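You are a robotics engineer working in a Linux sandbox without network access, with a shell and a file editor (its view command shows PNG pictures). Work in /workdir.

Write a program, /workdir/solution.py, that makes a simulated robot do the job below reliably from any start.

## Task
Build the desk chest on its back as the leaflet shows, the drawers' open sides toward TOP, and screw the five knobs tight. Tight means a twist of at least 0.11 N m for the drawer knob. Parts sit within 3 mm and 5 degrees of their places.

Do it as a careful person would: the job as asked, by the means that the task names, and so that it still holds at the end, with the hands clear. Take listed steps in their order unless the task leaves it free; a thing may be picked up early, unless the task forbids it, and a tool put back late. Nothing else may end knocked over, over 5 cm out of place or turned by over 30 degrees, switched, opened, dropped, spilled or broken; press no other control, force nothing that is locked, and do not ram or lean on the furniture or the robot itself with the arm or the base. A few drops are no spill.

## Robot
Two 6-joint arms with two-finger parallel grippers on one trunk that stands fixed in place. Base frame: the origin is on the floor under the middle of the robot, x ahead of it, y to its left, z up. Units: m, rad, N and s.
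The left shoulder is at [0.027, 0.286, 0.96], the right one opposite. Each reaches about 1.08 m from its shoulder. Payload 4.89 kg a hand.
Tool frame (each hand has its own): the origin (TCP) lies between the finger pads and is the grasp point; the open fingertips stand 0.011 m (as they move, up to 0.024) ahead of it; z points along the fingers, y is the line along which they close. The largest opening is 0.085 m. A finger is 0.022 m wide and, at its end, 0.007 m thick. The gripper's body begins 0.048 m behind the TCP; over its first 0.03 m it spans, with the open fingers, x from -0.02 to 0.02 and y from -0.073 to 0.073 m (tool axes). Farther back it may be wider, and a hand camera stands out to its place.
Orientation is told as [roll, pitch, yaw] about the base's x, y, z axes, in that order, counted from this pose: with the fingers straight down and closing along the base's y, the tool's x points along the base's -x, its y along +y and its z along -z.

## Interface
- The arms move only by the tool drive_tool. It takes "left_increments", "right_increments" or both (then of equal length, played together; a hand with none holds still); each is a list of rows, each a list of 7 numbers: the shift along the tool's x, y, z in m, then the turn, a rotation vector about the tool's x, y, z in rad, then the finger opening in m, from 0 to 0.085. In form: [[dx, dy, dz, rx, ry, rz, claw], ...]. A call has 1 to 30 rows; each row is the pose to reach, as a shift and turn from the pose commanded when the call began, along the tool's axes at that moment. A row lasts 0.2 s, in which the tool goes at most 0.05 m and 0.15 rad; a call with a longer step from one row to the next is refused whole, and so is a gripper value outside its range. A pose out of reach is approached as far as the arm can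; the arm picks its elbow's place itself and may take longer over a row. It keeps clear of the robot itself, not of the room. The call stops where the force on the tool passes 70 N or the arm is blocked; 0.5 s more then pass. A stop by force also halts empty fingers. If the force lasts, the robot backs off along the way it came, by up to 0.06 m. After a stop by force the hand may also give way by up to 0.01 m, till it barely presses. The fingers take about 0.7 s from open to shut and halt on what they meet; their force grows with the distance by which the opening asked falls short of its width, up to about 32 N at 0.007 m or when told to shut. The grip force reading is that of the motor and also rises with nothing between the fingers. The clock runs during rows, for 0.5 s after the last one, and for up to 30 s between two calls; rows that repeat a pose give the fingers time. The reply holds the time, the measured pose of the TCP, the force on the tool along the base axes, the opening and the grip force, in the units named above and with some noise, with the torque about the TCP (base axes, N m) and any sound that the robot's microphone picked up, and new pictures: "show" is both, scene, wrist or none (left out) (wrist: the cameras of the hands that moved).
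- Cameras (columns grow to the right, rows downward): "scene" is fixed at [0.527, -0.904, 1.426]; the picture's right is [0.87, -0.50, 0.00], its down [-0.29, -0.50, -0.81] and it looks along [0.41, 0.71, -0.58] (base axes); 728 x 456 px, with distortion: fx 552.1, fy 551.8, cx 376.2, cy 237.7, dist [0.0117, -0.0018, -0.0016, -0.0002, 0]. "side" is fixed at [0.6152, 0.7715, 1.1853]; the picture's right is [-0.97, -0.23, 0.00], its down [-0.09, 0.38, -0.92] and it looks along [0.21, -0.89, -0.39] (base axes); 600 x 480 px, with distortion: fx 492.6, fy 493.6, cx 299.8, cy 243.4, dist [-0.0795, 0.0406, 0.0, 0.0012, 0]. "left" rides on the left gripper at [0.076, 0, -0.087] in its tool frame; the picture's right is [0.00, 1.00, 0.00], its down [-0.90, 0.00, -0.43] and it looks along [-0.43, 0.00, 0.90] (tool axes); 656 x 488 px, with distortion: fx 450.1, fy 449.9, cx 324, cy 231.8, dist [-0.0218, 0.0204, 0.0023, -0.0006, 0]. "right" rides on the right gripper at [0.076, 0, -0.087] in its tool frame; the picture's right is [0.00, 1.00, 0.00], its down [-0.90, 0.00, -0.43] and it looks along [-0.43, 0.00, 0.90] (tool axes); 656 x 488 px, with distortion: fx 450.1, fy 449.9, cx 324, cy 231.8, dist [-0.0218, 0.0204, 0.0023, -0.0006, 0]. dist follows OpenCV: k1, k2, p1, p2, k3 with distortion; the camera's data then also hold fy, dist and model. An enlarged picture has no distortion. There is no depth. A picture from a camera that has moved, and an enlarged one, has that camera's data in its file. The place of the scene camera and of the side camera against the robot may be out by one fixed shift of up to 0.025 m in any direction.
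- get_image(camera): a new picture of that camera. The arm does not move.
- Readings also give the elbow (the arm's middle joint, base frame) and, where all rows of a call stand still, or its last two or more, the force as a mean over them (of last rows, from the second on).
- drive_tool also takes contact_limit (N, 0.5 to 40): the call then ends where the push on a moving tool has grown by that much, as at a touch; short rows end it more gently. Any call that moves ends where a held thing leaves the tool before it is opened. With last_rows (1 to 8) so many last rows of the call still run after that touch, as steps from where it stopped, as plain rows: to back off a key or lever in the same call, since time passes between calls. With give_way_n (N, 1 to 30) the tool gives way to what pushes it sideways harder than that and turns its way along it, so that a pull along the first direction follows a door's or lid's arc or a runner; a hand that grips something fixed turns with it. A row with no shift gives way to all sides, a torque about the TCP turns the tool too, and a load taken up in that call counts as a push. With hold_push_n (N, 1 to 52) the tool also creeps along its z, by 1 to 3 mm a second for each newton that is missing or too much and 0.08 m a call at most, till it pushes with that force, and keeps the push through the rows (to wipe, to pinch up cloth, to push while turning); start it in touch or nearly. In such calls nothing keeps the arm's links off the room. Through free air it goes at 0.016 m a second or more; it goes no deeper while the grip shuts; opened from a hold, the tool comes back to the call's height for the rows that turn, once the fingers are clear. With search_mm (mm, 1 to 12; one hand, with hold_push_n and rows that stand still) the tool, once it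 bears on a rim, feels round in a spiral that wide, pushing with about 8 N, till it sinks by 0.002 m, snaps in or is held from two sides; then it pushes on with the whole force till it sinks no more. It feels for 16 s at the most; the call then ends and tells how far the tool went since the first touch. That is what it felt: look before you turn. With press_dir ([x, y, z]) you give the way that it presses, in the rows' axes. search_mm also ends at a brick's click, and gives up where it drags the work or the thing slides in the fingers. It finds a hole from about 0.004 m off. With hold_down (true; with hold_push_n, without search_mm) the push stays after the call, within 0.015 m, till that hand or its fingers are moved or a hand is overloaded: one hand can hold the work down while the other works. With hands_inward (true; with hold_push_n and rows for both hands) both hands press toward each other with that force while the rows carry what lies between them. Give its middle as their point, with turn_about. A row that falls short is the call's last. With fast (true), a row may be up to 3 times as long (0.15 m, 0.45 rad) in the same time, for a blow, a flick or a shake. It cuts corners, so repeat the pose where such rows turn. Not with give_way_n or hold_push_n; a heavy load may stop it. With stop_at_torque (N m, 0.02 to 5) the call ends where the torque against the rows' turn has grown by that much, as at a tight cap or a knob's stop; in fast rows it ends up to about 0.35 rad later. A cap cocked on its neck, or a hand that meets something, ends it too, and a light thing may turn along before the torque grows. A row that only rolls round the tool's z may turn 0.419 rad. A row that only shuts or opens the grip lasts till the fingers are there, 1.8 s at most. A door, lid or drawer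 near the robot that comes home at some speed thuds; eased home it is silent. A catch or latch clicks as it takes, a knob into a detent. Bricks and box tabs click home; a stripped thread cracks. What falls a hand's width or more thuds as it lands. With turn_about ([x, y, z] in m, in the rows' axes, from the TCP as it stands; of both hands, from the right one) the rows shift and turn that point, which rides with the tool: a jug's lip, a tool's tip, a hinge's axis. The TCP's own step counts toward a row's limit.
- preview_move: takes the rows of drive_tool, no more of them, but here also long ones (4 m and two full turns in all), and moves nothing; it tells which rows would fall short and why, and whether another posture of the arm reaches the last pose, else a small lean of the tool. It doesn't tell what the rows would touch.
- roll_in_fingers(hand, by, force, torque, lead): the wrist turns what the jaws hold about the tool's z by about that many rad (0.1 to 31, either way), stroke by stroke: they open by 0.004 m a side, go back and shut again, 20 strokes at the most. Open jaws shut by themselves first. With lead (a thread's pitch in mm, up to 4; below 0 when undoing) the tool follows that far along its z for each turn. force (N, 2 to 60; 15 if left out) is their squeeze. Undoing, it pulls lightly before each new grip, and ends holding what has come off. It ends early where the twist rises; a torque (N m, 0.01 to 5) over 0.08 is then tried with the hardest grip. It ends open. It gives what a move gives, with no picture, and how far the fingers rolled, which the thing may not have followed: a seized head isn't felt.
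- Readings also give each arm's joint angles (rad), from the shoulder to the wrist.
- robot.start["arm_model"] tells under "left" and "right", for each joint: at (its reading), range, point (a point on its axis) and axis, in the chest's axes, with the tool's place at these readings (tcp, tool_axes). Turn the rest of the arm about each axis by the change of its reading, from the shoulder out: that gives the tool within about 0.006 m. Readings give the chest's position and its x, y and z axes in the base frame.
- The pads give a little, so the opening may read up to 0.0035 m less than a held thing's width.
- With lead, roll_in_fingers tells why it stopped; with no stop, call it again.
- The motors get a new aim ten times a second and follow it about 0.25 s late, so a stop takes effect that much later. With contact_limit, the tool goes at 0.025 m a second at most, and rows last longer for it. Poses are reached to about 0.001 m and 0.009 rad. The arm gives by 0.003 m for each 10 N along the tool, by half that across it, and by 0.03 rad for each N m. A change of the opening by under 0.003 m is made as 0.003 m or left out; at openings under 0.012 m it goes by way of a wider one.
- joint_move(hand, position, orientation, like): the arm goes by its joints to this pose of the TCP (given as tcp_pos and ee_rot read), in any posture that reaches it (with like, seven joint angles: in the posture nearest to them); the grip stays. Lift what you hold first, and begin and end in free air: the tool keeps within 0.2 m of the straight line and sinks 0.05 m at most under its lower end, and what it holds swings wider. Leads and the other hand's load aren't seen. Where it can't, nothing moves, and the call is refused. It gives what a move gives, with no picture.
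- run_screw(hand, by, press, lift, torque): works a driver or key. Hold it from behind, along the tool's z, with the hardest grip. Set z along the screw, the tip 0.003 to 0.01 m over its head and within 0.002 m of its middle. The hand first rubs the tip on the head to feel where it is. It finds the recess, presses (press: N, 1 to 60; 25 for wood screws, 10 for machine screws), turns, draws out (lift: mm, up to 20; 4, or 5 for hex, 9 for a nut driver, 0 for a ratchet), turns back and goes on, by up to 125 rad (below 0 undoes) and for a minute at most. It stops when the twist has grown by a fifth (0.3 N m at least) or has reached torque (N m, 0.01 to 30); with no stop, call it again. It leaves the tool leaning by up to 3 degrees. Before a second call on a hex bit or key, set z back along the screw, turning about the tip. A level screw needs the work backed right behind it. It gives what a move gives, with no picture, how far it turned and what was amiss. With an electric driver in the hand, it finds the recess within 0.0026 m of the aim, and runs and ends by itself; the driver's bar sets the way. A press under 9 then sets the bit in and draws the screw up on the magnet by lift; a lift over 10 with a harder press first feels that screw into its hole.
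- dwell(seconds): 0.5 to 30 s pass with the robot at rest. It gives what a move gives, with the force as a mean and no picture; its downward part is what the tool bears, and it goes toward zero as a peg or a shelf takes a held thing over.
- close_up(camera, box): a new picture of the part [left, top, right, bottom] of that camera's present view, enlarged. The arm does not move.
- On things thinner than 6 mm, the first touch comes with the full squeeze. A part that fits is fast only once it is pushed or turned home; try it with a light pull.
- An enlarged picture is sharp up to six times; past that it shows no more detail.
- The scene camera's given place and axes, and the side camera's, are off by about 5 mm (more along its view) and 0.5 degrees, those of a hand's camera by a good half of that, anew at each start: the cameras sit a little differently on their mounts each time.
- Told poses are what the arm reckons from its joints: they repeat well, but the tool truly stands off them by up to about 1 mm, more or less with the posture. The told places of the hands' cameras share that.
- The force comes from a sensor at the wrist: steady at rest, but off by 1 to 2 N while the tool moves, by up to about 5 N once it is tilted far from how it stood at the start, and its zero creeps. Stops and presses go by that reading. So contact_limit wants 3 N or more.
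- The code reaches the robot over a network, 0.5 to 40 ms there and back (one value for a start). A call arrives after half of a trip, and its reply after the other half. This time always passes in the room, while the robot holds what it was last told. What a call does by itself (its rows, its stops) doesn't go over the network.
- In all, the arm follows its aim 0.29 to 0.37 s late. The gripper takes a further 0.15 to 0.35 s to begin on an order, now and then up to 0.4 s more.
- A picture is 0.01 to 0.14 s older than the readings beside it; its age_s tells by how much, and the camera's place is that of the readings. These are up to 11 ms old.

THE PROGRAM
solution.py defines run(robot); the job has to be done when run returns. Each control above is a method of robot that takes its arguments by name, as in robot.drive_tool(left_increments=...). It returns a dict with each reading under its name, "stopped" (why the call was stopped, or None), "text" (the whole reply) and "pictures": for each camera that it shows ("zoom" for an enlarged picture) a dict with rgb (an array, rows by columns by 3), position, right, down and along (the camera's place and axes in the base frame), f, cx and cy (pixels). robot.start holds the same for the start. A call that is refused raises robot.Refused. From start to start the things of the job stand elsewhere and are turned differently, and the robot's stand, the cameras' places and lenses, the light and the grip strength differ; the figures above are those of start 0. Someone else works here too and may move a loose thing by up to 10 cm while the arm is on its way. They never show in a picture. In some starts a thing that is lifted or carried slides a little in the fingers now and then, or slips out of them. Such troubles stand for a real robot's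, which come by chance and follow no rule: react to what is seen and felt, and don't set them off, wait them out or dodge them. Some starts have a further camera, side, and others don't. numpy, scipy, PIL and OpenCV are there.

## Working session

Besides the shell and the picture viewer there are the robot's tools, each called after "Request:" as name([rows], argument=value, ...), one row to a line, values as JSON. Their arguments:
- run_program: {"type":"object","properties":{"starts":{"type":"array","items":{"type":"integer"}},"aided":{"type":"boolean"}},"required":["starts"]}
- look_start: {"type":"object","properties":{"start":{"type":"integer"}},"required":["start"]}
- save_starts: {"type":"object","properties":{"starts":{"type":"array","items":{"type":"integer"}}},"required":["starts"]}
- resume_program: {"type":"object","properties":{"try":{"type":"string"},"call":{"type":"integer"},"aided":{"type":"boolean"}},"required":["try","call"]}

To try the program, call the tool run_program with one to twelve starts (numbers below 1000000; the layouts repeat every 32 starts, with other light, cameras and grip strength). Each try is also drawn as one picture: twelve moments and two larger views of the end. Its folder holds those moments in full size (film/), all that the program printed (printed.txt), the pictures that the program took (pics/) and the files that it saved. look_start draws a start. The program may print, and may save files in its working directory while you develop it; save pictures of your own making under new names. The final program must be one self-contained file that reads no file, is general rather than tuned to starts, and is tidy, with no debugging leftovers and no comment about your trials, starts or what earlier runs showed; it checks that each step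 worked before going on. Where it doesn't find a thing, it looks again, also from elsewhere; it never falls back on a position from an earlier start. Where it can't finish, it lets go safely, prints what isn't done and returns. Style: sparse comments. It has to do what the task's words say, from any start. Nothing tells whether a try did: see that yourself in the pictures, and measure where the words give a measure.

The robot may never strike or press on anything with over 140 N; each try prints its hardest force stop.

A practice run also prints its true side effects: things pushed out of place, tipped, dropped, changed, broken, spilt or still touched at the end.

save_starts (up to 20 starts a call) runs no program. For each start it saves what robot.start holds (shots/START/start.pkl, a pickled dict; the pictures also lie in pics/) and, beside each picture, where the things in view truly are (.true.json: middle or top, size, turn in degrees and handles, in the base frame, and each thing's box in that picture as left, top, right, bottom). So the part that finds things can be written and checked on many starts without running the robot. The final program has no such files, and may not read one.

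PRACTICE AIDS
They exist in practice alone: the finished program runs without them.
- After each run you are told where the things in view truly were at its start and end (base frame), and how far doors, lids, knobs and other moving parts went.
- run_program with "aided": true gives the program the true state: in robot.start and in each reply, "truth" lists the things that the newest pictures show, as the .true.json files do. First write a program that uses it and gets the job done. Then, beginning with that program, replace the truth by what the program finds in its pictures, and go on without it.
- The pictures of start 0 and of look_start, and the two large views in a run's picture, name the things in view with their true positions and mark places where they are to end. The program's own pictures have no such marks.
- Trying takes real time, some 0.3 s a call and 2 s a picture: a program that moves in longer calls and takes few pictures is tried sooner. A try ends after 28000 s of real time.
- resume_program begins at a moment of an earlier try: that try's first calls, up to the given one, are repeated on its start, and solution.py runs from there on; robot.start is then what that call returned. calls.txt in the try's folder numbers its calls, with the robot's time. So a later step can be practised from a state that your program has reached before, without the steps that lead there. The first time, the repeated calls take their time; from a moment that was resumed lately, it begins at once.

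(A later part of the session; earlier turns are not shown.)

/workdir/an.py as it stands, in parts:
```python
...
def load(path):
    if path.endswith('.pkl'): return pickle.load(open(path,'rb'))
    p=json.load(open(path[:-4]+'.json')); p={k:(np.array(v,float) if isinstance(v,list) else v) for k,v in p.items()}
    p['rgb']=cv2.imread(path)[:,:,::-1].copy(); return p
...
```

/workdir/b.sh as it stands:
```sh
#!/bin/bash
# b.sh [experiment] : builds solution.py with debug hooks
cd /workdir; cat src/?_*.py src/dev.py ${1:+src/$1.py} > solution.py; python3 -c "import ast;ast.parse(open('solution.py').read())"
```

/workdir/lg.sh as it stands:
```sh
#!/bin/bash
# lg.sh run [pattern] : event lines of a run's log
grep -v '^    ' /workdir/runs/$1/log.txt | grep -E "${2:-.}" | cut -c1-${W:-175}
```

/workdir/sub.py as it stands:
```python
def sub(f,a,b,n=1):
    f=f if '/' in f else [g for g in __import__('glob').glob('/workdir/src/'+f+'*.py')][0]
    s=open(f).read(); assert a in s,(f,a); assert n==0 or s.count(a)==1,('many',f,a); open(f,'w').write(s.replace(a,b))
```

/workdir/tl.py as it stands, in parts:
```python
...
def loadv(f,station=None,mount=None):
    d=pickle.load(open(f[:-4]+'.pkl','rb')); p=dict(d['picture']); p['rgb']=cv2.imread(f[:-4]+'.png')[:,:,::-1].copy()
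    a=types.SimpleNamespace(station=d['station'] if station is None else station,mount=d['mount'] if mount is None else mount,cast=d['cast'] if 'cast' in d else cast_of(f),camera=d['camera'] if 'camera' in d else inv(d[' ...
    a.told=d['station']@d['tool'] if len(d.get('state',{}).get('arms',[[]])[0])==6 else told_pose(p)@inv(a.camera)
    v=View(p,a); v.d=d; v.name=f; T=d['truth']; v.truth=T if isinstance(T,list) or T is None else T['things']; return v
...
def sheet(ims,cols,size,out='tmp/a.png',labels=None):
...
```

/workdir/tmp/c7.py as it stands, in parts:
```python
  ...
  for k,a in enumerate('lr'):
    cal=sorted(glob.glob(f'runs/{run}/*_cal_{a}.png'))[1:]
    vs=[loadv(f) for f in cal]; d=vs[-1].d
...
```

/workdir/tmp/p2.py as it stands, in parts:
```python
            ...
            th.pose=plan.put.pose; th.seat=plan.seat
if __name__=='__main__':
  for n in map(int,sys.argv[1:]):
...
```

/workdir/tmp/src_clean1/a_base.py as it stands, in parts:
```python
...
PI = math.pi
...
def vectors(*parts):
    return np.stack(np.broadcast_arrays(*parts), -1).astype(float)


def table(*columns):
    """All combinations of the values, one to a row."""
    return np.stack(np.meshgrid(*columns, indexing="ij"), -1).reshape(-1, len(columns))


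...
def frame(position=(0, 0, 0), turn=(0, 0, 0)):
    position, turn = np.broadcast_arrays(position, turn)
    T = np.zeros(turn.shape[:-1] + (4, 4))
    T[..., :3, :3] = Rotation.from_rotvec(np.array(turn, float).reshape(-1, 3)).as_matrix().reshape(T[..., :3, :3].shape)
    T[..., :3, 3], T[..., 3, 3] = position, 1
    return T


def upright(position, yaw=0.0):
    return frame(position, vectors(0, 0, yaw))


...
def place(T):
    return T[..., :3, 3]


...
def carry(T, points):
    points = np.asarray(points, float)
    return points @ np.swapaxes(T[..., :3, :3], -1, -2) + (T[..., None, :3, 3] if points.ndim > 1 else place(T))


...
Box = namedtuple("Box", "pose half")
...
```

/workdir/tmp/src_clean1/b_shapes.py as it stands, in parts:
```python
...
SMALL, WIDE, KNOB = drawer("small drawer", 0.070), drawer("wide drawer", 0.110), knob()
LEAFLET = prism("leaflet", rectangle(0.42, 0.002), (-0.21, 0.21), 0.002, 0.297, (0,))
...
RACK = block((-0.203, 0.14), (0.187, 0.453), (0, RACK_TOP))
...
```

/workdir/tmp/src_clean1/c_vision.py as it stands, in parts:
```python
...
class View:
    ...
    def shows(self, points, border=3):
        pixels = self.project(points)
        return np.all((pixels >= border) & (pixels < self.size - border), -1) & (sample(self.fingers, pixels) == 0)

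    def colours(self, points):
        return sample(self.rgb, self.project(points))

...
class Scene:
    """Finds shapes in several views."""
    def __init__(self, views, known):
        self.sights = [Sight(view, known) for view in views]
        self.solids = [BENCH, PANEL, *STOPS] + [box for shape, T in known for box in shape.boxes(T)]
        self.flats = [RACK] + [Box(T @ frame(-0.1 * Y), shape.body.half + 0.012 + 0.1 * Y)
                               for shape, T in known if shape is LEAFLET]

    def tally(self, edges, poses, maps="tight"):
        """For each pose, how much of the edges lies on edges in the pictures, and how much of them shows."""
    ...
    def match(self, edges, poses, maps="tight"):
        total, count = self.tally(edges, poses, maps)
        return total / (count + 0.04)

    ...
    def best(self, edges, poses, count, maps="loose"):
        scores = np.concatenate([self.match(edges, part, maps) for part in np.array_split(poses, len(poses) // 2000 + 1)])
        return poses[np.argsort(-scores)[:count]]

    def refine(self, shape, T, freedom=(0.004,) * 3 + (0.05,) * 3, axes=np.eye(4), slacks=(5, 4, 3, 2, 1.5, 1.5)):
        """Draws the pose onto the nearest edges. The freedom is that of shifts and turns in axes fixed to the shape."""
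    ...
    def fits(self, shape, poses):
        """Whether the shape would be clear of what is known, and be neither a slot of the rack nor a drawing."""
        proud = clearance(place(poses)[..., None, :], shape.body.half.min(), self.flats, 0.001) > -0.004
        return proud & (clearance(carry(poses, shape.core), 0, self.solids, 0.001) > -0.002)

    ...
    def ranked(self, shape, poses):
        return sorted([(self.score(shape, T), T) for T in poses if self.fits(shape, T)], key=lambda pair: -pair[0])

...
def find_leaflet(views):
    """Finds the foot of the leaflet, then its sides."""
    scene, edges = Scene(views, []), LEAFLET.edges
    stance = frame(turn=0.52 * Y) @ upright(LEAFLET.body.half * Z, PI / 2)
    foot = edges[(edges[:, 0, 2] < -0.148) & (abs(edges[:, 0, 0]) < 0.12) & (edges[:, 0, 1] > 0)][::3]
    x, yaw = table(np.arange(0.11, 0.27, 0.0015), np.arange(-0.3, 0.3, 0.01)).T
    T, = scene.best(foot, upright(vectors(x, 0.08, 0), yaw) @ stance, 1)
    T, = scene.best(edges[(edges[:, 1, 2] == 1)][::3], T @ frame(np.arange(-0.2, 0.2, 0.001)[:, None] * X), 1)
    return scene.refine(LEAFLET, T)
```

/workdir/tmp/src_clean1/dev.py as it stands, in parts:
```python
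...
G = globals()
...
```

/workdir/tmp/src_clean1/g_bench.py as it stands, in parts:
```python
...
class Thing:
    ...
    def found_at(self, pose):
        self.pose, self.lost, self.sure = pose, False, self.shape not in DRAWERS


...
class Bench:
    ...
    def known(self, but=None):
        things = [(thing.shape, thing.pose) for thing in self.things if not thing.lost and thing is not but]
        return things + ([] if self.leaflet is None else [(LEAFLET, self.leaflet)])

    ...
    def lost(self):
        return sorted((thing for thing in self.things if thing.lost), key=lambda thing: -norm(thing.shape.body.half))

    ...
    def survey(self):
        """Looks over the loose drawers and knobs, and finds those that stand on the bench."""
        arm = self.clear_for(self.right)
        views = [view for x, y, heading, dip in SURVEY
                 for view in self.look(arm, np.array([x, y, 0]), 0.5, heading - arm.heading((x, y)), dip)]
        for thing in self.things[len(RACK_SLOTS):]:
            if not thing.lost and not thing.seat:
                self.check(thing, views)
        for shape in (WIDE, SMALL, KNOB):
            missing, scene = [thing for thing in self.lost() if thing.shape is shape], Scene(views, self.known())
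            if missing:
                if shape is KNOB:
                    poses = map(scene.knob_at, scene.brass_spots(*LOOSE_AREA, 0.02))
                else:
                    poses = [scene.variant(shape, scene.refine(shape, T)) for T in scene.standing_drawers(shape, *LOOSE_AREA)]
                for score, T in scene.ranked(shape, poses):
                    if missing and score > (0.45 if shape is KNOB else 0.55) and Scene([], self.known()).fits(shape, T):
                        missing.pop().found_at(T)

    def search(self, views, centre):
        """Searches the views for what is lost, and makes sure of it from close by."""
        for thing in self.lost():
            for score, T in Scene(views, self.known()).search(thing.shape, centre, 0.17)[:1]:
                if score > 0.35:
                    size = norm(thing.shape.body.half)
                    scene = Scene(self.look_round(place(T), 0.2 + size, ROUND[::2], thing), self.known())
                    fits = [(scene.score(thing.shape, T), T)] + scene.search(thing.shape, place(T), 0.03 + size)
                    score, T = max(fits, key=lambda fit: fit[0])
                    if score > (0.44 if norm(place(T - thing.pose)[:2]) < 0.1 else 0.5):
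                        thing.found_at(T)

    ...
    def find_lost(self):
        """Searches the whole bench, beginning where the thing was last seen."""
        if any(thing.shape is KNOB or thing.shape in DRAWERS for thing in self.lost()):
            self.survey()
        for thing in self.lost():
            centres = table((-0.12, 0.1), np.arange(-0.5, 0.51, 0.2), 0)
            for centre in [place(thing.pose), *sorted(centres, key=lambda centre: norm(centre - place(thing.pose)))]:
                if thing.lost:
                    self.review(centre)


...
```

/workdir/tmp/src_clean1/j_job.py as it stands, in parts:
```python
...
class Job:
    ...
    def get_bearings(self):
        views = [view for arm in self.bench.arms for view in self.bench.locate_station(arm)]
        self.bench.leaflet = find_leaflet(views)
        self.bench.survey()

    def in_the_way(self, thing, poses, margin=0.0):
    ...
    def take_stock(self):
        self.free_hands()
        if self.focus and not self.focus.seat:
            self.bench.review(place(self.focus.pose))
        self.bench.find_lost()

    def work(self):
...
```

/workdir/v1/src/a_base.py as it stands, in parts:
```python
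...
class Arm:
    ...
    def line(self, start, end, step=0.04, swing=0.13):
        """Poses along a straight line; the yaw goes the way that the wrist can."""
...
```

```bash
cd /workdir; for s in 17 27 24 25; do echo == $s; W=200 ./lg.sh 053_start$s 'ranked|SURVEY|BEAR'; done; cat > tmp/t.py <<'EOF'
from tl import *
ims=[]
for s in (17,27):
    fs=sorted(glob.glob(f'runs/053_start{s}/*_sur_r.png')); ims+=[cv2.imread(f) for f in fs]
sheet(ims,5,(328,244))
EOF
PYTHONPATH=.:$PYTHONPATH python3 tmp/t.py
```

```text
== 17
 ranked wide drawer [(0.73, 16, -239), (0.69, 46, -503), (0.49, 31, -381), (0.36, -172, -315), (0.35, -18, -393), (0.33, -23, -210), (0.29, 9, -473), (0.25, 56, -270), (0.23, 85, -536), (0.22, -19, 13
 ranked small drawer [(0.71, 11, -386), (0.7, -180, -334), (0.2, 207, -61), (0.12, -171, 163), (0.11, 261, -629), (0.11, -122, 174)]
 ranked knob [(0.72, -172, -127), (0.65, -179, -78), (0.63, -191, -210), (0.61, -170, 88)]
SURVEY lost: ['small drawer', 'knob']
BEARINGS T[0.8497 0.     0.7396][-0.  0.  0.] T[0.8499 0.0001 0.7392][-0.  0. -0.] T[ 0.3045 -0.0554  0.1314][0.41 0.46 1.65]
== 27
 ranked wide drawer [(0.72, 153, -379), (0.71, 133, -256), (0.4, -48, -291), (0.39, -26, -335), (0.32, -171, -502), (0.31, -142, -318), (0.31, 199, -379), (0.2, 99, -379), (0.11, 195, -74), (0.1, -151
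 ranked small drawer [(0.75, -40, -309), (0.69, -142, -338), (0.55, -168, -487), (0.14, 196, -58), (0.1, -171, 162), (0.1, 255, -634), (0.07, -126, 172)]
 ranked knob [(0.72, -175, -121), (0.69, 122, -458), (0.69, 20, -423), (0.63, -164, 55), (0.62, -193, -14), (0.6, 116, -454), (0.3, 327, -118), (0.29, 277, -114), (0.16, 300, -117), (0.14, 227, -107)]
SURVEY lost: []
BEARINGS T[ 0.85   -0.0001  0.7404][ 0. -0. -0.] T[ 0.8498 -0.0002  0.7405][-0. -0. -0.] T[0.2965 0.2117 0.1306][0.43 0.43 1.5 ]
== 24
 ranked wide drawer [(0.74, 3, -368), (0.69, 83, -235), (0.4, -74, -266), (0.36, 75, -491), (0.32, 226, -240), (0.3, -51, -357), (0.3, -72, -214), (0.29, 244, -284), (0.26, 52, -378), (0.23, 43, -530)
 ranked small drawer [(0.72, -73, -245), (0.72, 67, -509), (0.71, 234, -259), (0.19, 198, -49), (0.13, 330, -634), (0.12, -180, 172), (0.11, 258, -634), (0.07, -129, 162)]
 ranked knob [(0.71, -99, -368), (0.7, -129, -111), (0.68, 134, -105), (0.66, -168, -329), (0.56, -175, 80), (0.37, 124, -111)]
SURVEY lost: []
BEARINGS T[0.8492 0.0504 0.7395][ 0.  0. -0.] T[0.85   0.0498 0.7396][ 0.  0. -0.] T[0.3065 0.2166 0.1318][0.45 0.42 1.47]
== 25
 ranked wide drawer [(0.76, 115, -250), (0.74, 227, -388), (0.48, -71, -287), (0.45, -153, -409), (0.43, -202, -86), (0.32, 271, -411), (0.29, 160, -237), (0.25, 212, -149), (0.25, 181, -362), (0.24, 
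 ranked small drawer [(0.74, -83, -271), (0.68, -135, -400), (0.65, -187, -73), (0.25, 213, -184), (0.23, 211, -130), (0.12, -171, 162), (0.1, 257, -634), (0.09, -121, 162)]
 ranked knob [(0.69, 15, -346), (0.67, -117, -58), (0.67, -174, -479), (0.67, 68, -480), (0.64, -157, 26), (0.39, 59, -472)]
SURVEY lost: []
BEARINGS T[ 0.8493 -0.05    0.74  ][ 0.  0. -0.] T[ 0.85   -0.0502  0.7403][-0.  0.  0.] T[0.2985 0.2787 0.1315][0.41 0.42 1.54]
```

View /workdir/tmp/a.png

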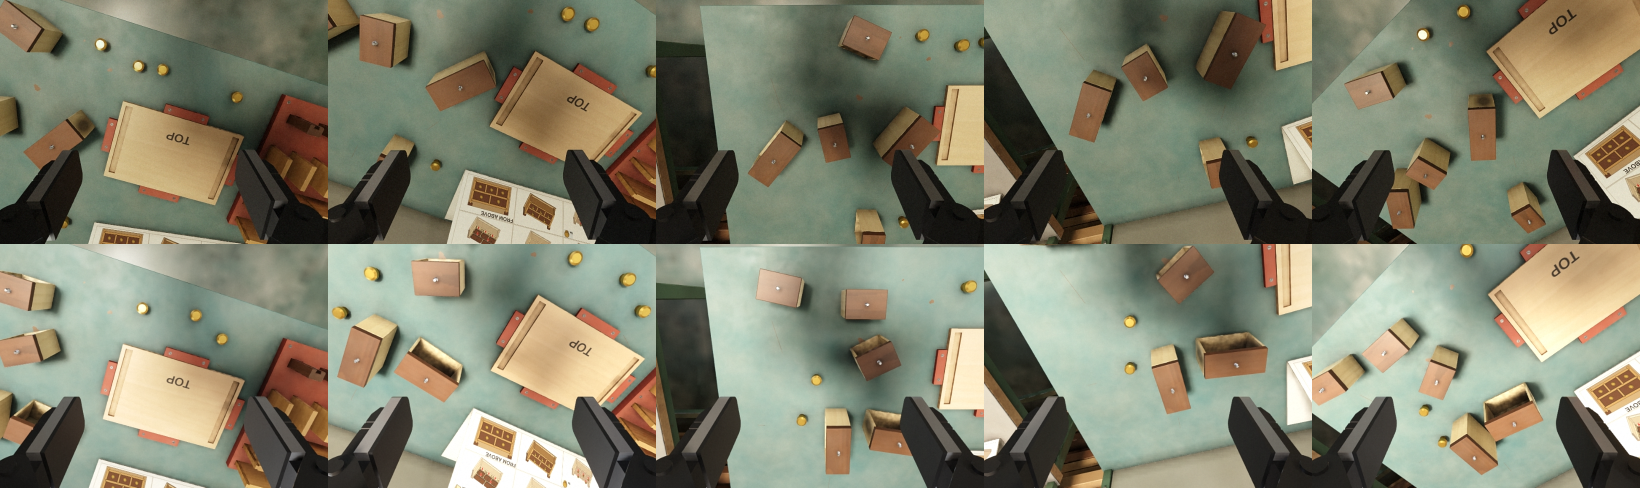

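```bash
cd /workdir; cat > tmp/lf.py <<'EOF'
from tl import *
def cal(run):
    vs=[]
    for a in 'lr':
        fs=sorted(glob.glob(f'runs/{run}/*_cal_{a}.png'))
        st=pickle.load(open(sorted(glob.glob(f'runs/{run}/*_sur_r.pkl'))[0],'rb'))['state']['arms']['lr'.index(a)]
        vs+=[loadv(f,st[0],st[1]) for f in fs[1:]]
    return vs
if __name__=='__main__':
  for run in sys.argv[1:]:
    vs=cal(run); scene,edges=Scene(vs,[]),LEAFLET.edges
    stance = frame(turn=0.52 * Y) @ upright(LEAFLET.body.half * Z, PI / 2)
    foot = edges[(edges[:, 0, 2] < -0.148) & (abs(edges[:, 0, 0]) < 0.12) & (edges[:, 0, 1] > 0)][::3]
    x, yaw = table(np.arange(0.11, 0.27, 0.0015), np.arange(-0.3, 0.3, 0.01)).T
    T, = scene.best(foot, upright(vectors(x, 0.08, 0), yaw) @ stance, 1)
    s=np.arange(-0.2,0.2,0.001); P=T@frame(s[:,None]*X)
    old=scene.match(edges[(edges[:, 1, 2] == 1)][::3],P,'loose')
    tot,cnt=scene.tally(edges[::3],P,'loose')
    out=[]
    for k in (0.3,0.45):
        m=tot-k*cnt; i=m.argmax(); out.append('%.3f %.3f/%.3f'%(place(P[i])[1],m[i],m[abs(s-s[i])>0.02].max()))
    print(run,'x%.3f'%T[0,3],'yaw%.2f'%(math.atan2(T[1,0],T[0,0])-PI/2),'old %.3f'%place(P[old.argmax()])[1],out,flush=True)
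EOF
PYTHONPATH=.:$PYTHONPATH python3 tmp/lf.py $(cd runs; ls -d 053_* 050_*)
```

```text
050_start100 x0.270 yaw-0.13 old 0.144 ['0.023 0.061/0.055', '0.023 0.045/0.039']
050_start101 x0.226 yaw-0.04 old 0.202 ['0.075 0.060/0.057', '0.075 0.041/0.038']
050_start102 x0.272 yaw-0.20 old 0.135 ['0.010 0.057/0.051', '0.010 0.041/0.036']
050_start103 x0.305 yaw0.01 old 0.011 ['0.013 0.039/0.033', '0.013 0.027/0.022']
050_start104 x0.313 yaw-0.05 old 0.180 ['0.058 0.041/0.039', '0.058 0.030/0.027']
050_start105 x0.241 yaw-0.18 old 0.133 ['0.133 0.059/0.050', '0.133 0.042/0.034']
050_start108 x0.257 yaw-0.07 old 0.087 ['0.088 0.062/0.057', '0.088 0.045/0.040']
050_start110 x0.313 yaw0.05 old -0.000 ['0.002 0.029/0.023', '0.002 0.019/0.012']
050_start96 x0.317 yaw-0.02 old -0.002 ['-0.002 0.042/0.036', '-0.002 0.030/0.024']
050_start97 x0.250 yaw0.05 old 0.196 ['0.070 0.059/0.056', '0.071 0.042/0.039']
050_start98 x0.227 yaw-0.06 old 0.128 ['0.128 0.057/0.049', '0.128 0.039/0.033']
050_start99 x0.258 yaw-0.10 old 0.091 ['0.091 0.062/0.057', '0.091 0.044/0.039']
053_start17 x0.287 yaw0.12 old 0.081 ['0.084 0.046/0.043', '0.081 0.033/0.029']
053_start24 x0.299 yaw-0.06 old 0.231 ['0.089 0.051/0.045', '0.089 0.037/0.032']
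053_start25 x0.302 yaw0.02 old -0.001 ['-0.001 0.050/0.042', '-0.001 0.038/0.030']
053_start27 x0.295 yaw-0.02 old 0.081 ['0.081 0.045/0.042', '0.081 0.032/0.028']
```

```bash
cd /workdir; cat > tmp/lf2.py <<'EOF'
from tmp.lf import *
ims=[];labs=[]
for run in sys.argv[1:]:
    vs=cal(run); scene,edges=Scene(vs,[]),LEAFLET.edges
    stance = frame(turn=0.52 * Y) @ upright(LEAFLET.body.half * Z, PI / 2)
    foot = edges[(edges[:, 0, 2] < -0.148) & (abs(edges[:, 0, 0]) < 0.12) & (edges[:, 0, 1] > 0)][::3]
    x, yaw = table(np.arange(0.11, 0.27, 0.0015), np.arange(-0.3, 0.3, 0.01)).T
    T, = scene.best(foot, upright(vectors(x, 0.08, 0), yaw) @ stance, 1)
    u,w=np.meshgrid(np.arange(0.4,-0.4,-0.002),np.arange(0.17,-0.2,-0.002))
    pts=carry(T,vectors(u,0,w)); st=[]
    for v in vs:
        c=v.colours(pts); c[~v.shows(pts)]=np.nan; st.append(c)
    im=np.nan_to_num(np.nanmedian(st,0)).clip(0,255).astype(np.uint8)[:,:,::-1].copy()
    cv2.line(im,(200,0),(200,20),(0,0,255),1)
    ims.append(im); labs.append(run+' y%.3f'%T[1,3])
sheet(ims,3,(400,185),labels=labs)
EOF
PYTHONPATH=.:$PYTHONPATH python3 -W ignore tmp/lf2.py 053_start17 053_start27 053_start24 053_start25 050_start100 050_start101 050_start103 050_start110 050_start96
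```

```text
(no output)
```

View /workdir/tmp/a.png

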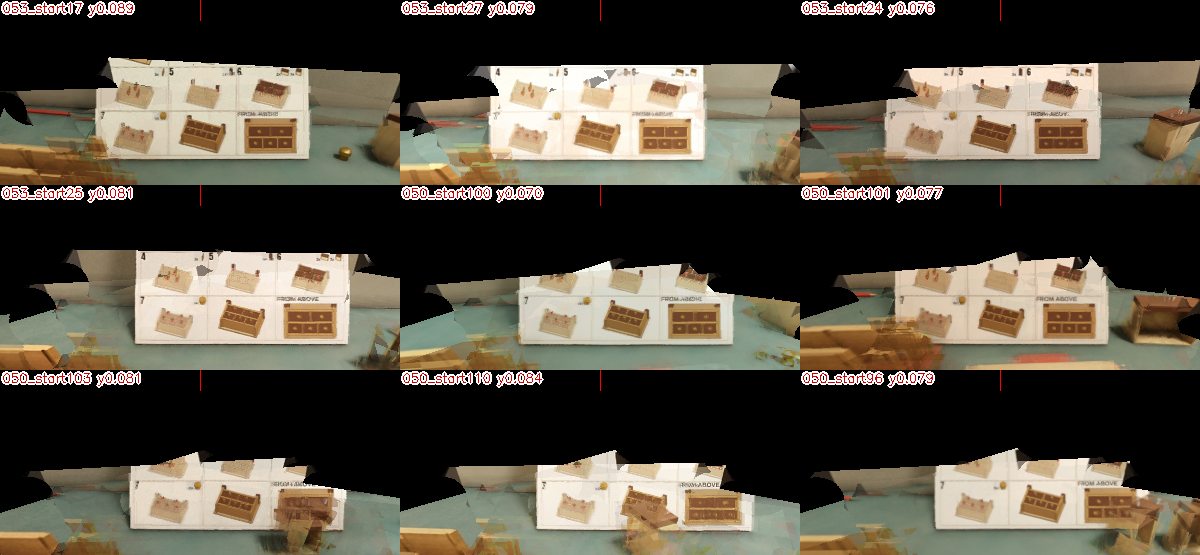

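```bash
cd /workdir; cat > tmp/lf3.py <<'EOF'
from tmp.lf import *
for run in sys.argv[1:]:
    try: vs=cal(run)
    except Exception as e: continue
    scene,edges=Scene(vs,[]),LEAFLET.edges
    stance = frame(turn=0.52 * Y) @ upright(LEAFLET.body.half * Z, PI / 2)
    foot = edges[(edges[:, 0, 2] < -0.148) & (abs(edges[:, 0, 0]) < 0.12) & (edges[:, 0, 1] > 0)][::3]
    x, yaw = table(np.arange(0.11, 0.27, 0.0015), np.arange(-0.3, 0.3, 0.01)).T
    T, = scene.best(foot, upright(vectors(x, 0.08, 0), yaw) @ stance, 1)
    s=np.arange(-0.2,0.2,0.001); P=T@frame(s[:,None]*X)
    tot,cnt=scene.tally(edges[::3],P,'loose'); m=tot-0.3*cnt; i=m.argmax()
    # paper
    pts=carry(P,table(np.linspace(-0.205,0.205,42),0,(-0.143,-0.135,-0.06,-0.05)))
    w=np.array([v.shows(pts) for v in vs]); c=np.array([np.log(v.colours(pts).min(-1)+20) for v in vs])
    b=np.mean((c*w).sum(0)/np.maximum(w.sum(0),1),1); j=b.argmax()
    F=scene.refine(LEAFLET,P[i]); G=scene.refine(LEAFLET,P[j])
    print(run,'edge %.3f %.2f'%(P[i][1,3],m[abs(s-s[i])>0.08].max()/m[i]),'paper %.3f %.2f'%(P[j][1,3],b[j]-b[abs(s-s[j])>0.08].max()),'ref',F[:2,3].round(3),G[:2,3].round(3),'s%.2f'%scene.match(edges,F),flush=True)
EOF
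PYTHONPATH=.:$PYTHONPATH python3 -W ignore tmp/lf3.py $(cd runs; ls -d 053_* 050_* 051_*)
```

```text
050_start100 edge 0.023 0.78 paper 0.010 0.12 ref [0.259 0.02 ] [0.262 0.011] s0.64
050_start101 edge 0.075 0.96 paper 0.039 0.07 ref [0.223 0.075] [0.224 0.037] s0.60
050_start102 edge 0.010 0.79 paper 0.011 0.07 ref [0.258 0.011] [0.258 0.011] s0.64
050_start103 edge 0.013 0.84 paper 0.082 0.06 ref [0.302 0.008] [0.304 0.082] s0.53
050_start104 edge 0.058 0.87 paper 0.053 0.11 ref [0.308 0.055] [0.308 0.055] s0.56
050_start105 edge 0.133 0.66 paper 0.126 0.03 ref [0.252 0.133] [0.252 0.128] s0.60
050_start108 edge 0.088 0.79 paper 0.067 0.11 ref [0.255 0.087] [0.257 0.067] s0.63
050_start110 edge 0.002 0.80 paper 0.051 0.07 ref [ 0.313 -0.002] [0.313 0.053] s0.49
050_start96 edge -0.002 0.85 paper 0.044 0.07 ref [ 0.315 -0.004] [0.317 0.043] s0.55
050_start97 edge 0.070 0.79 paper 0.053 0.18 ref [0.247 0.07 ] [0.251 0.053] s0.61
050_start98 edge 0.128 0.86 paper 0.071 0.05 ref [0.227 0.13 ] [0.227 0.071] s0.57
050_start99 edge 0.091 0.75 paper 0.057 0.09 ref [0.257 0.092] [0.257 0.054] s0.62
051_start128 edge -0.002 0.84 paper 0.000 0.08 ref [ 0.313 -0.004] [ 0.316 -0.004] s0.57
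051_start129 edge 0.070 0.74 paper 0.057 0.04 ref [0.246 0.07 ] [0.254 0.06 ] s0.60
051_start131 edge 0.093 0.77 paper 0.076 0.07 ref [0.258 0.092] [0.258 0.077] s0.63
051_start132 edge 0.019 0.80 paper 0.014 0.09 ref [0.26  0.021] [0.259 0.019] s0.64
051_start133 edge 0.073 0.94 paper 0.048 0.05 ref [0.224 0.075] [0.226 0.047] s0.63
051_start134 edge 0.010 0.74 paper 0.011 0.07 ref [0.259 0.011] [0.259 0.011] s0.66
051_start135 edge 0.012 0.83 paper 0.011 0.07 ref [0.301 0.008] [0.301 0.008] s0.54
051_start137 edge 0.134 0.63 paper 0.120 0.04 ref [0.251 0.133] [0.251 0.121] s0.61
051_start139 edge 0.046 0.79 paper 0.036 0.06 ref [0.306 0.047] [0.31  0.038] s0.61
051_start141 edge 0.088 0.80 paper 0.071 0.12 ref [0.249 0.088] [0.248 0.071] s0.64
053_start17 edge 0.084 0.86 paper 0.069 0.09 ref [0.284 0.084] [0.289 0.07 ] s0.57
053_start24 edge 0.089 0.85 paper 0.080 0.07 ref [0.296 0.09 ] [0.3   0.085] s0.61
053_start25 edge -0.001 0.77 paper -0.007 0.10 ref [ 0.301 -0.   ] [ 0.305 -0.   ] s0.60
053_start27 edge 0.081 0.76 paper 0.078 0.06 ref [0.289 0.084] [0.289 0.084] s0.58
```

```bash
cd /workdir; cat > tmp/lf3.py <<'EOF'
from tmp.lf import *
for run in sys.argv[1:]:
    try: vs=cal(run)
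    except Exception as e: continue
    scene,edges=Scene(vs,[]),LEAFLET.edges
    stance = frame(turn=0.52 * Y) @ upright(LEAFLET.body.half * Z, PI / 2)
    foot = edges[(edges[:, 0, 2] < -0.148) & (abs(edges[:, 0, 0]) < 0.12) & (edges[:, 0, 1] > 0)][::3]
    x, yaw = table(np.arange(0.11, 0.27, 0.0015), np.arange(-0.3, 0.3, 0.01)).T
    T, = scene.best(foot, upright(vectors(x, 0.08, 0), yaw) @ stance, 1)
    s=np.arange(-0.2,0.2,0.001); P=T@frame(s[:,None]*X)
    inner,outer=(carry(P,table((-h,h),0,np.arange(-0.145,0,0.005))) for h in (0.205,0.218))
    steps=[np.clip(np.log((v.colours(inner).min(-1)+20)/(v.colours(outer).min(-1)+20)),-0.25,0.25)*(v.shows(inner)&v.shows(outer)) for v in vs]
    b=np.sum(steps,(0,2)); j=b.argmax()
    G=scene.refine(LEAFLET,P[j])
    print(run[4:],'%.3f %.2f'%(P[j][1,3],b[abs(s-s[j])>0.02].max()/b[j]),'%.3f'%G[1,3],end=' | ',flush=True)
EOF
PYTHONPATH=.:$PYTHONPATH python3 -W ignore tmp/lf3.py $(cd runs; ls -d 053_* 050_* 051_*)
```

```text
start100 0.022 0.80 0.019 | start101 0.076 0.89 0.075 | start102 0.014 0.78 0.011 | start103 0.008 0.68 0.008 | start104 0.056 0.73 0.055 | start105 0.134 0.77 0.133 | start108 0.089 0.85 0.087 | start110 -0.001 0.67 -0.002 | start96 -0.001 0.93 -0.004 | start97 0.070 0.84 0.070 | start98 0.130 0.79 0.130 | start99 0.095 0.81 0.092 | start128 -0.006 0.83 -0.004 | start129 0.071 0.74 0.070 | start131 0.093 0.66 0.092 | start132 0.021 0.75 0.021 | start133 0.075 0.74 0.075 | start134 0.013 0.63 0.011 | start135 0.010 0.85 0.008 | start137 0.135 0.65 0.133 | start139 0.045 0.70 0.047 | start141 0.090 0.67 0.088 | start17 0.085 0.78 0.084 | start24 0.091 0.67 0.090 | start25 -0.001 0.68 -0.000 | start27 0.084 0.73 0.084 | 
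```

```bash
cd /workdir; cat > tmp/e.py <<'EOF'
from sub import sub
sub('c_','''    """Finds the foot of the leaflet, then its sides."""''','''    """Finds the foot of the leaflet, then where along it the outline fits and the paper ends."""''')
sub('c_','''    T, = scene.best(edges[(edges[:, 1, 2] == 1)][::3], T @ frame(np.arange(-0.2, 0.2, 0.001)[:, None] * X), 1)
    return scene.refine(LEAFLET, T)
''','''    poses = T @ frame(np.arange(-0.2, 0.2, 0.001)[:, None] * X)
    total, count = scene.tally(edges[::3], poses, "loose")
    inner, outer = (carry(poses, table((-half, half), 0, np.arange(-0.145, 0, 0.005))) for half in (0.205, 0.218))
    paper = np.sum([np.clip(np.log((view.colours(inner)[..., 2] + 20) / (view.colours(outer)[..., 2] + 20)), -0.25, 0.25)
                    * view.shows(inner) * view.shows(outer) for view in views], (0, 2))
    return scene.refine(LEAFLET, poses[np.argmax(sum(merit / abs(merit).max() for merit in (total - 0.3 * count, paper)))])
''')
EOF
PYTHONPATH=.:$PYTHONPATH python3 tmp/e.py; cat > tmp/lf3.py <<'EOF'
from tmp.lf import *
import tl
am=np.argmax
def spy(a,*k,**kw):
    if np.shape(a)==(400,):
        j=am(a); print('%.2f'%(a[abs(np.arange(400)-j)>20].max()/a[j]),end=' ')
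    return am(a,*k,**kw)
np.argmax=spy
for run in sys.argv[1:]:
    try: vs=cal(run)
    except Exception as e: continue
    print(run[9:],end=' '); G=find_leaflet(vs); print('%.3f'%G[1,3],end=' | ',flush=True)
EOF
PYTHONPATH=.:$PYTHONPATH python3 -W ignore tmp/lf3.py $(cd runs; ls -d 053_* 050_* 051_*)
```

```text
100 0.78 0.019 | 101 0.80 0.075 | 102 0.81 0.011 | 103 0.77 0.008 | 104 0.72 0.055 | 105 0.70 0.133 | 108 0.78 0.087 | 110 0.68 -0.002 | 96 0.89 -0.004 | 97 0.78 0.070 | 98 0.72 0.130 | 99 0.79 0.092 | 128 0.84 -0.004 | 129 0.72 0.070 | 131 0.67 0.092 | 132 0.76 0.021 | 133 0.72 0.075 | 134 0.68 0.011 | 135 0.82 0.008 | 137 0.62 0.133 | 139 0.72 0.047 | 141 0.68 0.088 | 17 0.76 0.084 | 24 0.68 0.090 | 25 0.71 -0.000 | 27 0.72 0.084 | 
```

```bash
cd /workdir; cat > tmp/e.py <<'EOF'
from sub import sub
sub('c_','''        self.flats = [RACK] + [Box(T @ frame(-0.1 * Y), shape.body.half + 0.012 + 0.1 * Y)
                               for shape, T in known if shape is LEAFLET]
''','''        self.flats = [RACK] + [Box(T @ frame(-0.1 * Y), shape.body.half + 0.106 * Y) for shape, T in known if shape is LEAFLET]
''')
sub('g_','''                for score, T in scene.ranked(shape, poses):
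                    if missing and score > (0.45 if shape is KNOB else 0.55) and Scene([], self.known()).fits(shape, T):
                        missing.pop().found_at(T)
''','''                for score, T in scene.ranked(shape, poses):
                    if missing and score > 0.4 and Scene([], self.known()).fits(shape, T):
                        thing = missing.pop()
                        thing.found_at(T)
                        thing.lost = score < (0.45 if shape is KNOB else 0.55)
''')
sub('g_','''        """Looks over the loose drawers and knobs, and finds those that stand on the bench."""''',
'''        """Looks over the loose drawers and knobs, and finds those that stand on the bench; a faint find stays lost."""''')
sub('g_','''.search(thing.shape, centre, 0.17)[:1]''','''.search(thing.shape, centre, 0.19)[:1]''')
sub('g_','''table((-0.12, 0.1), np.arange''','''table((-0.11, 0.16), np.arange''')
sub('j_','''        self.bench.survey()
''','''        self.bench.find_lost()
''')
EOF
PYTHONPATH=.:$PYTHONPATH python3 tmp/e.py; sed -n '/def survey/,/^def sits/p' src/g_bench.py
```

```text
    def survey(self):
        """Looks over the loose drawers and knobs, and finds those that stand on the bench; a faint find stays lost."""
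        arm = self.clear_for(self.right)
        views = [view for x, y, heading, dip in SURVEY
                 for view in self.look(arm, np.array([x, y, 0]), 0.5, heading - arm.heading((x, y)), dip)]
        for thing in self.things[len(RACK_SLOTS):]:
            if not thing.lost and not thing.seat:
                self.check(thing, views)
        for shape in (WIDE, SMALL, KNOB):
            missing, scene = [thing for thing in self.lost() if thing.shape is shape], Scene(views, self.known())
            if missing:
                if shape is KNOB:
                    poses = map(scene.knob_at, scene.brass_spots(*LOOSE_AREA, 0.02))
                else:
                    poses = [scene.variant(shape, scene.refine(shape, T)) for T in scene.standing_drawers(shape, *LOOSE_AREA)]
                for score, T in scene.ranked(shape, poses):
                    if missing and score > 0.4 and Scene([], self.known()).fits(shape, T):
                        thing = missing.pop()
                        thing.found_at(T)
                        thing.lost = score < (0.45 if shape is KNOB else 0.55)

    def search(self, views, centre):
        """Searches the views for what is lost, and makes sure of it from close by."""
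        for thing in self.lost():
            for score, T in Scene(views, self.known()).search(thing.shape, centre, 0.19)[:1]:
                if score > 0.35:
                    size = norm(thing.shape.body.half)
                    scene = Scene(self.look_round(place(T), 0.2 + size, ROUND[::2], thing), self.known())
                    fits = [(scene.score(thing.shape, T), T)] + scene.search(thing.shape, place(T), 0.03 + size)
                    score, T = max(fits, key=lambda fit: fit[0])
                    if score > (0.44 if norm(place(T - thing.pose)[:2]) < 0.1 else 0.5):
                        thing.found_at(T)

    def review(self, centre):
        """Looks at a place from many sides, checks what should be there and searches for what is lost."""
        centre = np.array([*centre[:2], 0.03])
        views = self.look_round(centre, 0.38, ROUND)
        self.search(views, centre)
        firm = any(thing.seat and thing.shape in BOARDS for thing in self.things)
        near = [thing for thing in self.things
                if not (thing.lost or firm and thing.seat) and norm(place(thing.pose) - centre) < 0.25]
        if not all([self.check(thing, views) for thing in near]):
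            self.search(views, centre)

    def find_lost(self):
        """Searches the whole bench, beginning where the thing was last seen."""
        if any(thing.shape is KNOB or thing.shape in DRAWERS for thing in self.lost()):
            self.survey()
        for thing in self.lost():
            centres = table((-0.11, 0.16), np.arange(-0.5, 0.51, 0.2), 0)
            for centre in [place(thing.pose), *sorted(centres, key=lambda centre: norm(centre - place(thing.pose)))]:
                if thing.lost:
                    self.review(centre)


def sits(T, seat):
```

```bash
cd /workdir; ./b.sh x3; cat src/x3.py; rm -rf runs/0[0-3]*; df -h /workdir | tail -1
```

```text
DROP['most'] = 10
/dev/vda        252G   11G   71G  14% /
```

Request:
run_program(starts=[16,24,17,27,56], aided=true)

```text
start 16: the program ran to its end; ended at 1864 s after 932 calls; force stops 0; side effects: none; picture: runs/054_start16/film.png
truly, at the start (base frame, m): chest side middle [0.74, 0.37, 0.789], turned 90.0 degrees; chest side middle [0.739, 0.315, 0.789], turned -90.0 degrees; chest top middle [0.91, 0.27, 0.787], turned -90.0 degrees; chest shelf middle [0.96, 0.27, 0.787], turned -90.0 degrees; chest floor middle [0.86, 0.27, 0.787], turned -90.0 degrees; drawer divider middle [0.785, 0.26, 0.786], turned -90.0 degrees; drawer divider middle [0.785, 0.208, 0.786], turned -90.0 degrees; drawer divider middle [0.785, 0.156, 0.786], turned -90.0 degrees; chest foot middle [0.69, 0.245, 0.787], turned -90.0 degrees; chest foot middle [0.69, 0.175, 0.787], turned -90.0 degrees; small drawer middle [0.882, -0.496, 0.787], turned 43.0 degrees; small drawer middle [0.844, -0.327, 0.787], turned -46.0 degrees; small drawer middle [0.67, -0.339, 0.787],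 turned -64.0 degrees; wide drawer middle [1.069, -0.267, 0.787], turned 165.0 degrees; wide drawer middle [1.0, -0.416, 0.787], turned 75.0 degrees; drawer knob middle [0.709, -0.25, 0.751], turned 33.0 degrees
truly, at the end (base frame, m): chest side middle [0.85, 0.074, 0.79], turned 90.0 degrees; chest side middle [0.848, -0.174, 0.79], turned -90.0 degrees; chest top middle [0.781, -0.05, 0.792], turned -90.0 degrees; chest shelf middle [0.845, -0.05, 0.792], turned -90.0 degrees; chest floor middle [0.908, -0.05, 0.792], turned -90.0 degrees; drawer divider middle [0.876, -0.05, 0.792], turned -90.0 degrees; drawer divider middle [0.813, -0.009, 0.792], turned -91.0 degrees; drawer divider middle [0.813, -0.09, 0.792], turned -91.0 degrees; chest foot middle [0.937, 0.073, 0.792], turned -90.0 degrees; chest foot middle [0.935, -0.174, 0.792], turned -91.0 degrees; small drawer middle [0.813, -0.131, 0.797], turned -91.0 degrees; small drawer middle [0.813, 0.031, 0.797], turned -91.0 degrees; small drawer middle [0.813, -0.05, 0.797], turned -91.0 degrees; wide drawer middle [0.877, 0.011, 0.797], turned -91.0 degrees; wide drawer middle [0.876, -0.111, 0.797], turned -91.0 degrees; drawer knob middle [0.813, -0.05, 0.847], turned 49.0 degrees
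Trouble: a small drawer is no longer where it was
The chest is built and its knobs are tight.

start 24: the program ran to its end; ended at 2032 s after 989 calls; force stops 0; side effects: none; picture: runs/054_start24/film.png
truly, at the start (base frame, m): chest side middle [0.739, 0.47, 0.789], turned 90.0 degrees; chest side middle [0.739, 0.415, 0.789], turned -90.0 degrees; chest top middle [0.91, 0.37, 0.787], turned -90.0 degrees; chest shelf middle [0.96, 0.37, 0.787], turned -90.0 degrees; chest floor middle [0.86, 0.37, 0.787], turned -90.0 degrees; drawer divider middle [0.785, 0.36, 0.786], turned -90.0 degrees; drawer divider middle [0.785, 0.308, 0.786], turned -90.0 degrees; drawer divider middle [0.785, 0.256, 0.786], turned -90.0 degrees; chest foot middle [0.69, 0.345, 0.787], turned -90.0 degrees; chest foot middle [0.69, 0.275, 0.787], turned -90.0 degrees; small drawer middle [0.776, -0.195, 0.787], turned 88.0 degrees; small drawer middle [1.082, -0.209, 0.787], turned 111.0 degrees; small drawer middle [0.916, -0.458, 0.787], turned -116.0 degrees; wide drawer middle [0.933, -0.185, 0.787], turned -91.0 degrees; wide drawer middle [0.853, -0.317, 0.787], turned 168.0 degrees; drawer knob middle [0.675, 0.131, 0.751], turned -135.0 degrees
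truly, at the end (base frame, m): chest side middle [0.849, 0.173, 0.79], turned 90.0 degrees; chest side middle [0.848, -0.074, 0.79], turned -90.0 degrees; chest top middle [0.781, 0.049, 0.792], turned -90.0 degrees; chest shelf middle [0.844, 0.05, 0.792], turned -90.0 degrees; chest floor middle [0.907, 0.049, 0.792], turned -90.0 degrees; drawer divider middle [0.876, 0.05, 0.792], turned -90.0 degrees; drawer divider middle [0.812, 0.09, 0.792], turned -90.0 degrees; drawer divider middle [0.813, 0.009, 0.792], turned -90.0 degrees; chest foot middle [0.936, 0.173, 0.792], turned -90.0 degrees; chest foot middle [0.936, -0.074, 0.792], turned -90.0 degrees; small drawer middle [0.813, 0.131, 0.797], turned -91.0 degrees; small drawer middle [0.813, 0.049, 0.797], turned -91.0 degrees; small drawer middle [0.812, -0.031, 0.797], turned -91.0 degrees; wide drawer middle [0.876, -0.011, 0.797], turned -90.0 degrees; wide drawer middle [0.876, 0.111, 0.797], turned -90.0 degrees; drawer knob middle [0.876, -0.011, 0.847], turned -149.0 degrees
The chest is built and its knobs are tight.

start 17: the program ran to its end; ended at 2238 s after 1148 calls; force stops 0; side effects: none; picture: runs/054_start17/film.png
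truly, at the start (base frame, m): chest side middle [0.74, 0.42, 0.789], turned 90.0 degrees; chest side middle [0.739, 0.365, 0.789], turned -90.0 degrees; chest top middle [0.91, 0.32, 0.787], turned -90.0 degrees; chest shelf middle [0.96, 0.32, 0.787], turned -90.0 degrees; chest floor middle [0.86, 0.32, 0.787], turned -90.0 degrees; drawer divider middle [0.785, 0.31, 0.786], turned -90.0 degrees; drawer divider middle [0.785, 0.258, 0.786], turned -90.0 degrees; drawer divider middle [0.785, 0.206, 0.786], turned -90.0 degrees; chest foot middle [0.69, 0.295, 0.787], turned -90.0 degrees; chest foot middle [0.69, 0.225, 0.787], turned -90.0 degrees; small drawer middle [0.669, -0.334, 0.787], turned 67.0 degrees; small drawer middle [1.106, -0.297, 0.787], turned -2.0 degrees; small drawer middle [0.86, -0.386, 0.787], turned 13.0 degrees; wide drawer middle [0.865, -0.239, 0.787], turned 143.0 degrees; wide drawer middle [0.895, -0.503, 0.787], turned -39.0 degrees; drawer knob middle [0.679, 0.088, 0.751], turned 49.0 degrees
truly, at the end (base frame, m): chest side middle [0.849, 0.123, 0.79], turned 90.0 degrees; chest side middle [0.848, -0.124, 0.79], turned -90.0 degrees; chest top middle [0.781, -0.001, 0.792], turned -90.0 degrees; chest shelf middle [0.845, -0.001, 0.792], turned -90.0 degrees; chest floor middle [0.907, 0.0, 0.792], turned -90.0 degrees; drawer divider middle [0.876, 0.0, 0.792], turned -90.0 degrees; drawer divider middle [0.813, 0.04, 0.792], turned -90.0 degrees; drawer divider middle [0.813, -0.041, 0.792], turned -90.0 degrees; chest foot middle [0.935, 0.123, 0.792], turned -90.0 degrees; chest foot middle [0.935, -0.124, 0.792], turned -89.0 degrees; small drawer middle [0.813, 0.08, 0.797], turned -91.0 degrees; small drawer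 middle [0.813, -0.082, 0.797], turned -91.0 degrees; small drawer middle [0.813, 0.0, 0.797], turned -91.0 degrees; wide drawer middle [0.876, 0.06, 0.797], turned -91.0 degrees; wide drawer middle [0.876, -0.061, 0.797], turned -90.0 degrees; drawer knob middle [0.813, 0.0, 0.847], turned 44.0 degrees
Trouble: a knob is no longer where it was
Trouble: the knob 5 is not home
The chest is built and its knobs are tight.

start 27: the program ran to its end; ended at 1813 s after 882 calls; force stops 0; side effects: none; picture: runs/054_start27/film.png
truly, at the start (base frame, m): chest side middle [0.74, 0.42, 0.789], turned 90.0 degrees; chest side middle [0.739, 0.365, 0.789], turned -90.0 degrees; chest top middle [0.91, 0.32, 0.787], turned -90.0 degrees; chest shelf middle [0.96, 0.32, 0.787], turned -90.0 degrees; chest floor middle [0.86, 0.32, 0.787], turned -90.0 degrees; drawer divider middle [0.785, 0.31, 0.786], turned -90.0 degrees; drawer divider middle [0.785, 0.258, 0.786], turned -90.0 degrees; drawer divider middle [0.785, 0.206, 0.786], turned -90.0 degrees; chest foot middle [0.69, 0.295, 0.787], turned -90.0 degrees; chest foot middle [0.69, 0.225, 0.787], turned -90.0 degrees; small drawer middle [0.708, -0.338, 0.787], turned -90.0 degrees; small drawer middle [0.81, -0.309, 0.787], turned -63.0 degrees; small drawer middle [0.681, -0.486, 0.787], turned 78.0 degrees; wide drawer middle [0.983, -0.256, 0.787], turned -100.0 degrees; wide drawer middle [1.002, -0.379, 0.787], turned 0.0 degrees; drawer knob middle [0.686, 0.054, 0.751], turned 85.0 degrees
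truly, at the end (base frame, m): chest side middle [0.849, 0.123, 0.79], turned 90.0 degrees; chest side middle [0.848, -0.124, 0.79], turned -90.0 degrees; chest top middle [0.781, -0.001, 0.792], turned -90.0 degrees; chest shelf middle [0.845, -0.001, 0.792], turned -90.0 degrees; chest floor middle [0.908, -0.001, 0.792], turned -90.0 degrees; drawer divider middle [0.876, -0.001, 0.792], turned -90.0 degrees; drawer divider middle [0.813, 0.04, 0.792], turned -91.0 degrees; drawer divider middle [0.813, -0.041, 0.792], turned -91.0 degrees; chest foot middle [0.936, 0.123, 0.792], turned -90.0 degrees; chest foot middle [0.935, -0.124, 0.792], turned -90.0 degrees; small drawer middle [0.813, -0.001, 0.797], turned -91.0 degrees; small drawer middle [0.813, 0.08, 0.797], turned -91.0 degrees; small drawer middle [0.813, -0.081, 0.797], turned -92.0 degrees; wide drawer middle [0.876, 0.06, 0.797], turned -91.0 degrees; wide drawer middle [0.876, -0.061, 0.797], turned -91.0 degrees; drawer knob middle [0.876, 0.06, 0.847], turned 82.0 degrees
The chest is built and its knobs are tight.

start 56: the program ran to its end; ended at 2022 s after 1035 calls; force stops 0; side effects: none; picture: runs/054_start56/film.png
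truly, at the start (base frame, m): chest side middle [0.74, 0.47, 0.789], turned 90.0 degrees; chest side middle [0.739, 0.415, 0.789], turned -90.0 degrees; chest top middle [0.91, 0.37, 0.787], turned -90.0 degrees; chest shelf middle [0.96, 0.37, 0.787], turned -90.0 degrees; chest floor middle [0.86, 0.37, 0.787], turned -90.0 degrees; drawer divider middle [0.785, 0.36, 0.786], turned -90.0 degrees; drawer divider middle [0.785, 0.308, 0.786], turned -90.0 degrees; drawer divider middle [0.785, 0.256, 0.786], turned -90.0 degrees; chest foot middle [0.69, 0.345, 0.787], turned -90.0 degrees; chest foot middle [0.69, 0.275, 0.787], turned -90.0 degrees; small drawer middle [0.776, -0.195, 0.787], turned 88.0 degrees; small drawer middle [1.082, -0.21, 0.787], turned 111.0 degrees; small drawer middle [0.915, -0.459, 0.787], turned -116.0 degrees; wide drawer middle [0.933, -0.186, 0.787], turned -91.0 degrees; wide drawer middle [0.852, -0.318, 0.787], turned 168.0 degrees; drawer knob middle [0.675, 0.131, 0.751], turned -135.0 degrees
truly, at the end (base frame, m): chest side middle [0.849, 0.173, 0.79], turned 90.0 degrees; chest side middle [0.848, -0.074, 0.79], turned -90.0 degrees; chest top middle [0.781, 0.05, 0.792], turned -90.0 degrees; chest shelf middle [0.844, 0.049, 0.792], turned -90.0 degrees; chest floor middle [0.908, 0.05, 0.792], turned -90.0 degrees; drawer divider middle [0.876, 0.05, 0.792], turned -90.0 degrees; drawer divider middle [0.813, 0.09, 0.792], turned -91.0 degrees; drawer divider middle [0.813, 0.009, 0.792], turned -90.0 degrees; chest foot middle [0.936, 0.173, 0.792], turned -90.0 degrees; chest foot middle [0.935, -0.074, 0.792], turned -92.0 degrees; small drawer middle [0.813, 0.131, 0.797], turned -91.0 degrees; small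 drawer middle [0.813, 0.049, 0.797], turned -91.0 degrees; small drawer middle [0.812, -0.031, 0.797], turned -90.0 degrees; wide drawer middle [0.876, -0.011, 0.797], turned -91.0 degrees; wide drawer middle [0.876, 0.111, 0.797], turned -91.0 degrees; drawer knob middle [0.876, -0.011, 0.847], turned -143.0 degrees
Trouble: there is no way to get at the knob 5
Trouble: there is no way to get at the knob 5
Trouble: there is no way to get at the knob 5
Trouble: there is no way to get at the knob 5
Trouble: there is no way to get at the knob 5
Trouble: there is no way to get at the knob 5
Trouble: there is no way to get at the knob 5
Trouble: there is no way to get at the knob 5
Trouble: there is no way to get at the knob 5
Trouble: there is no way to get at the knob 5
Not done: knob 5
```

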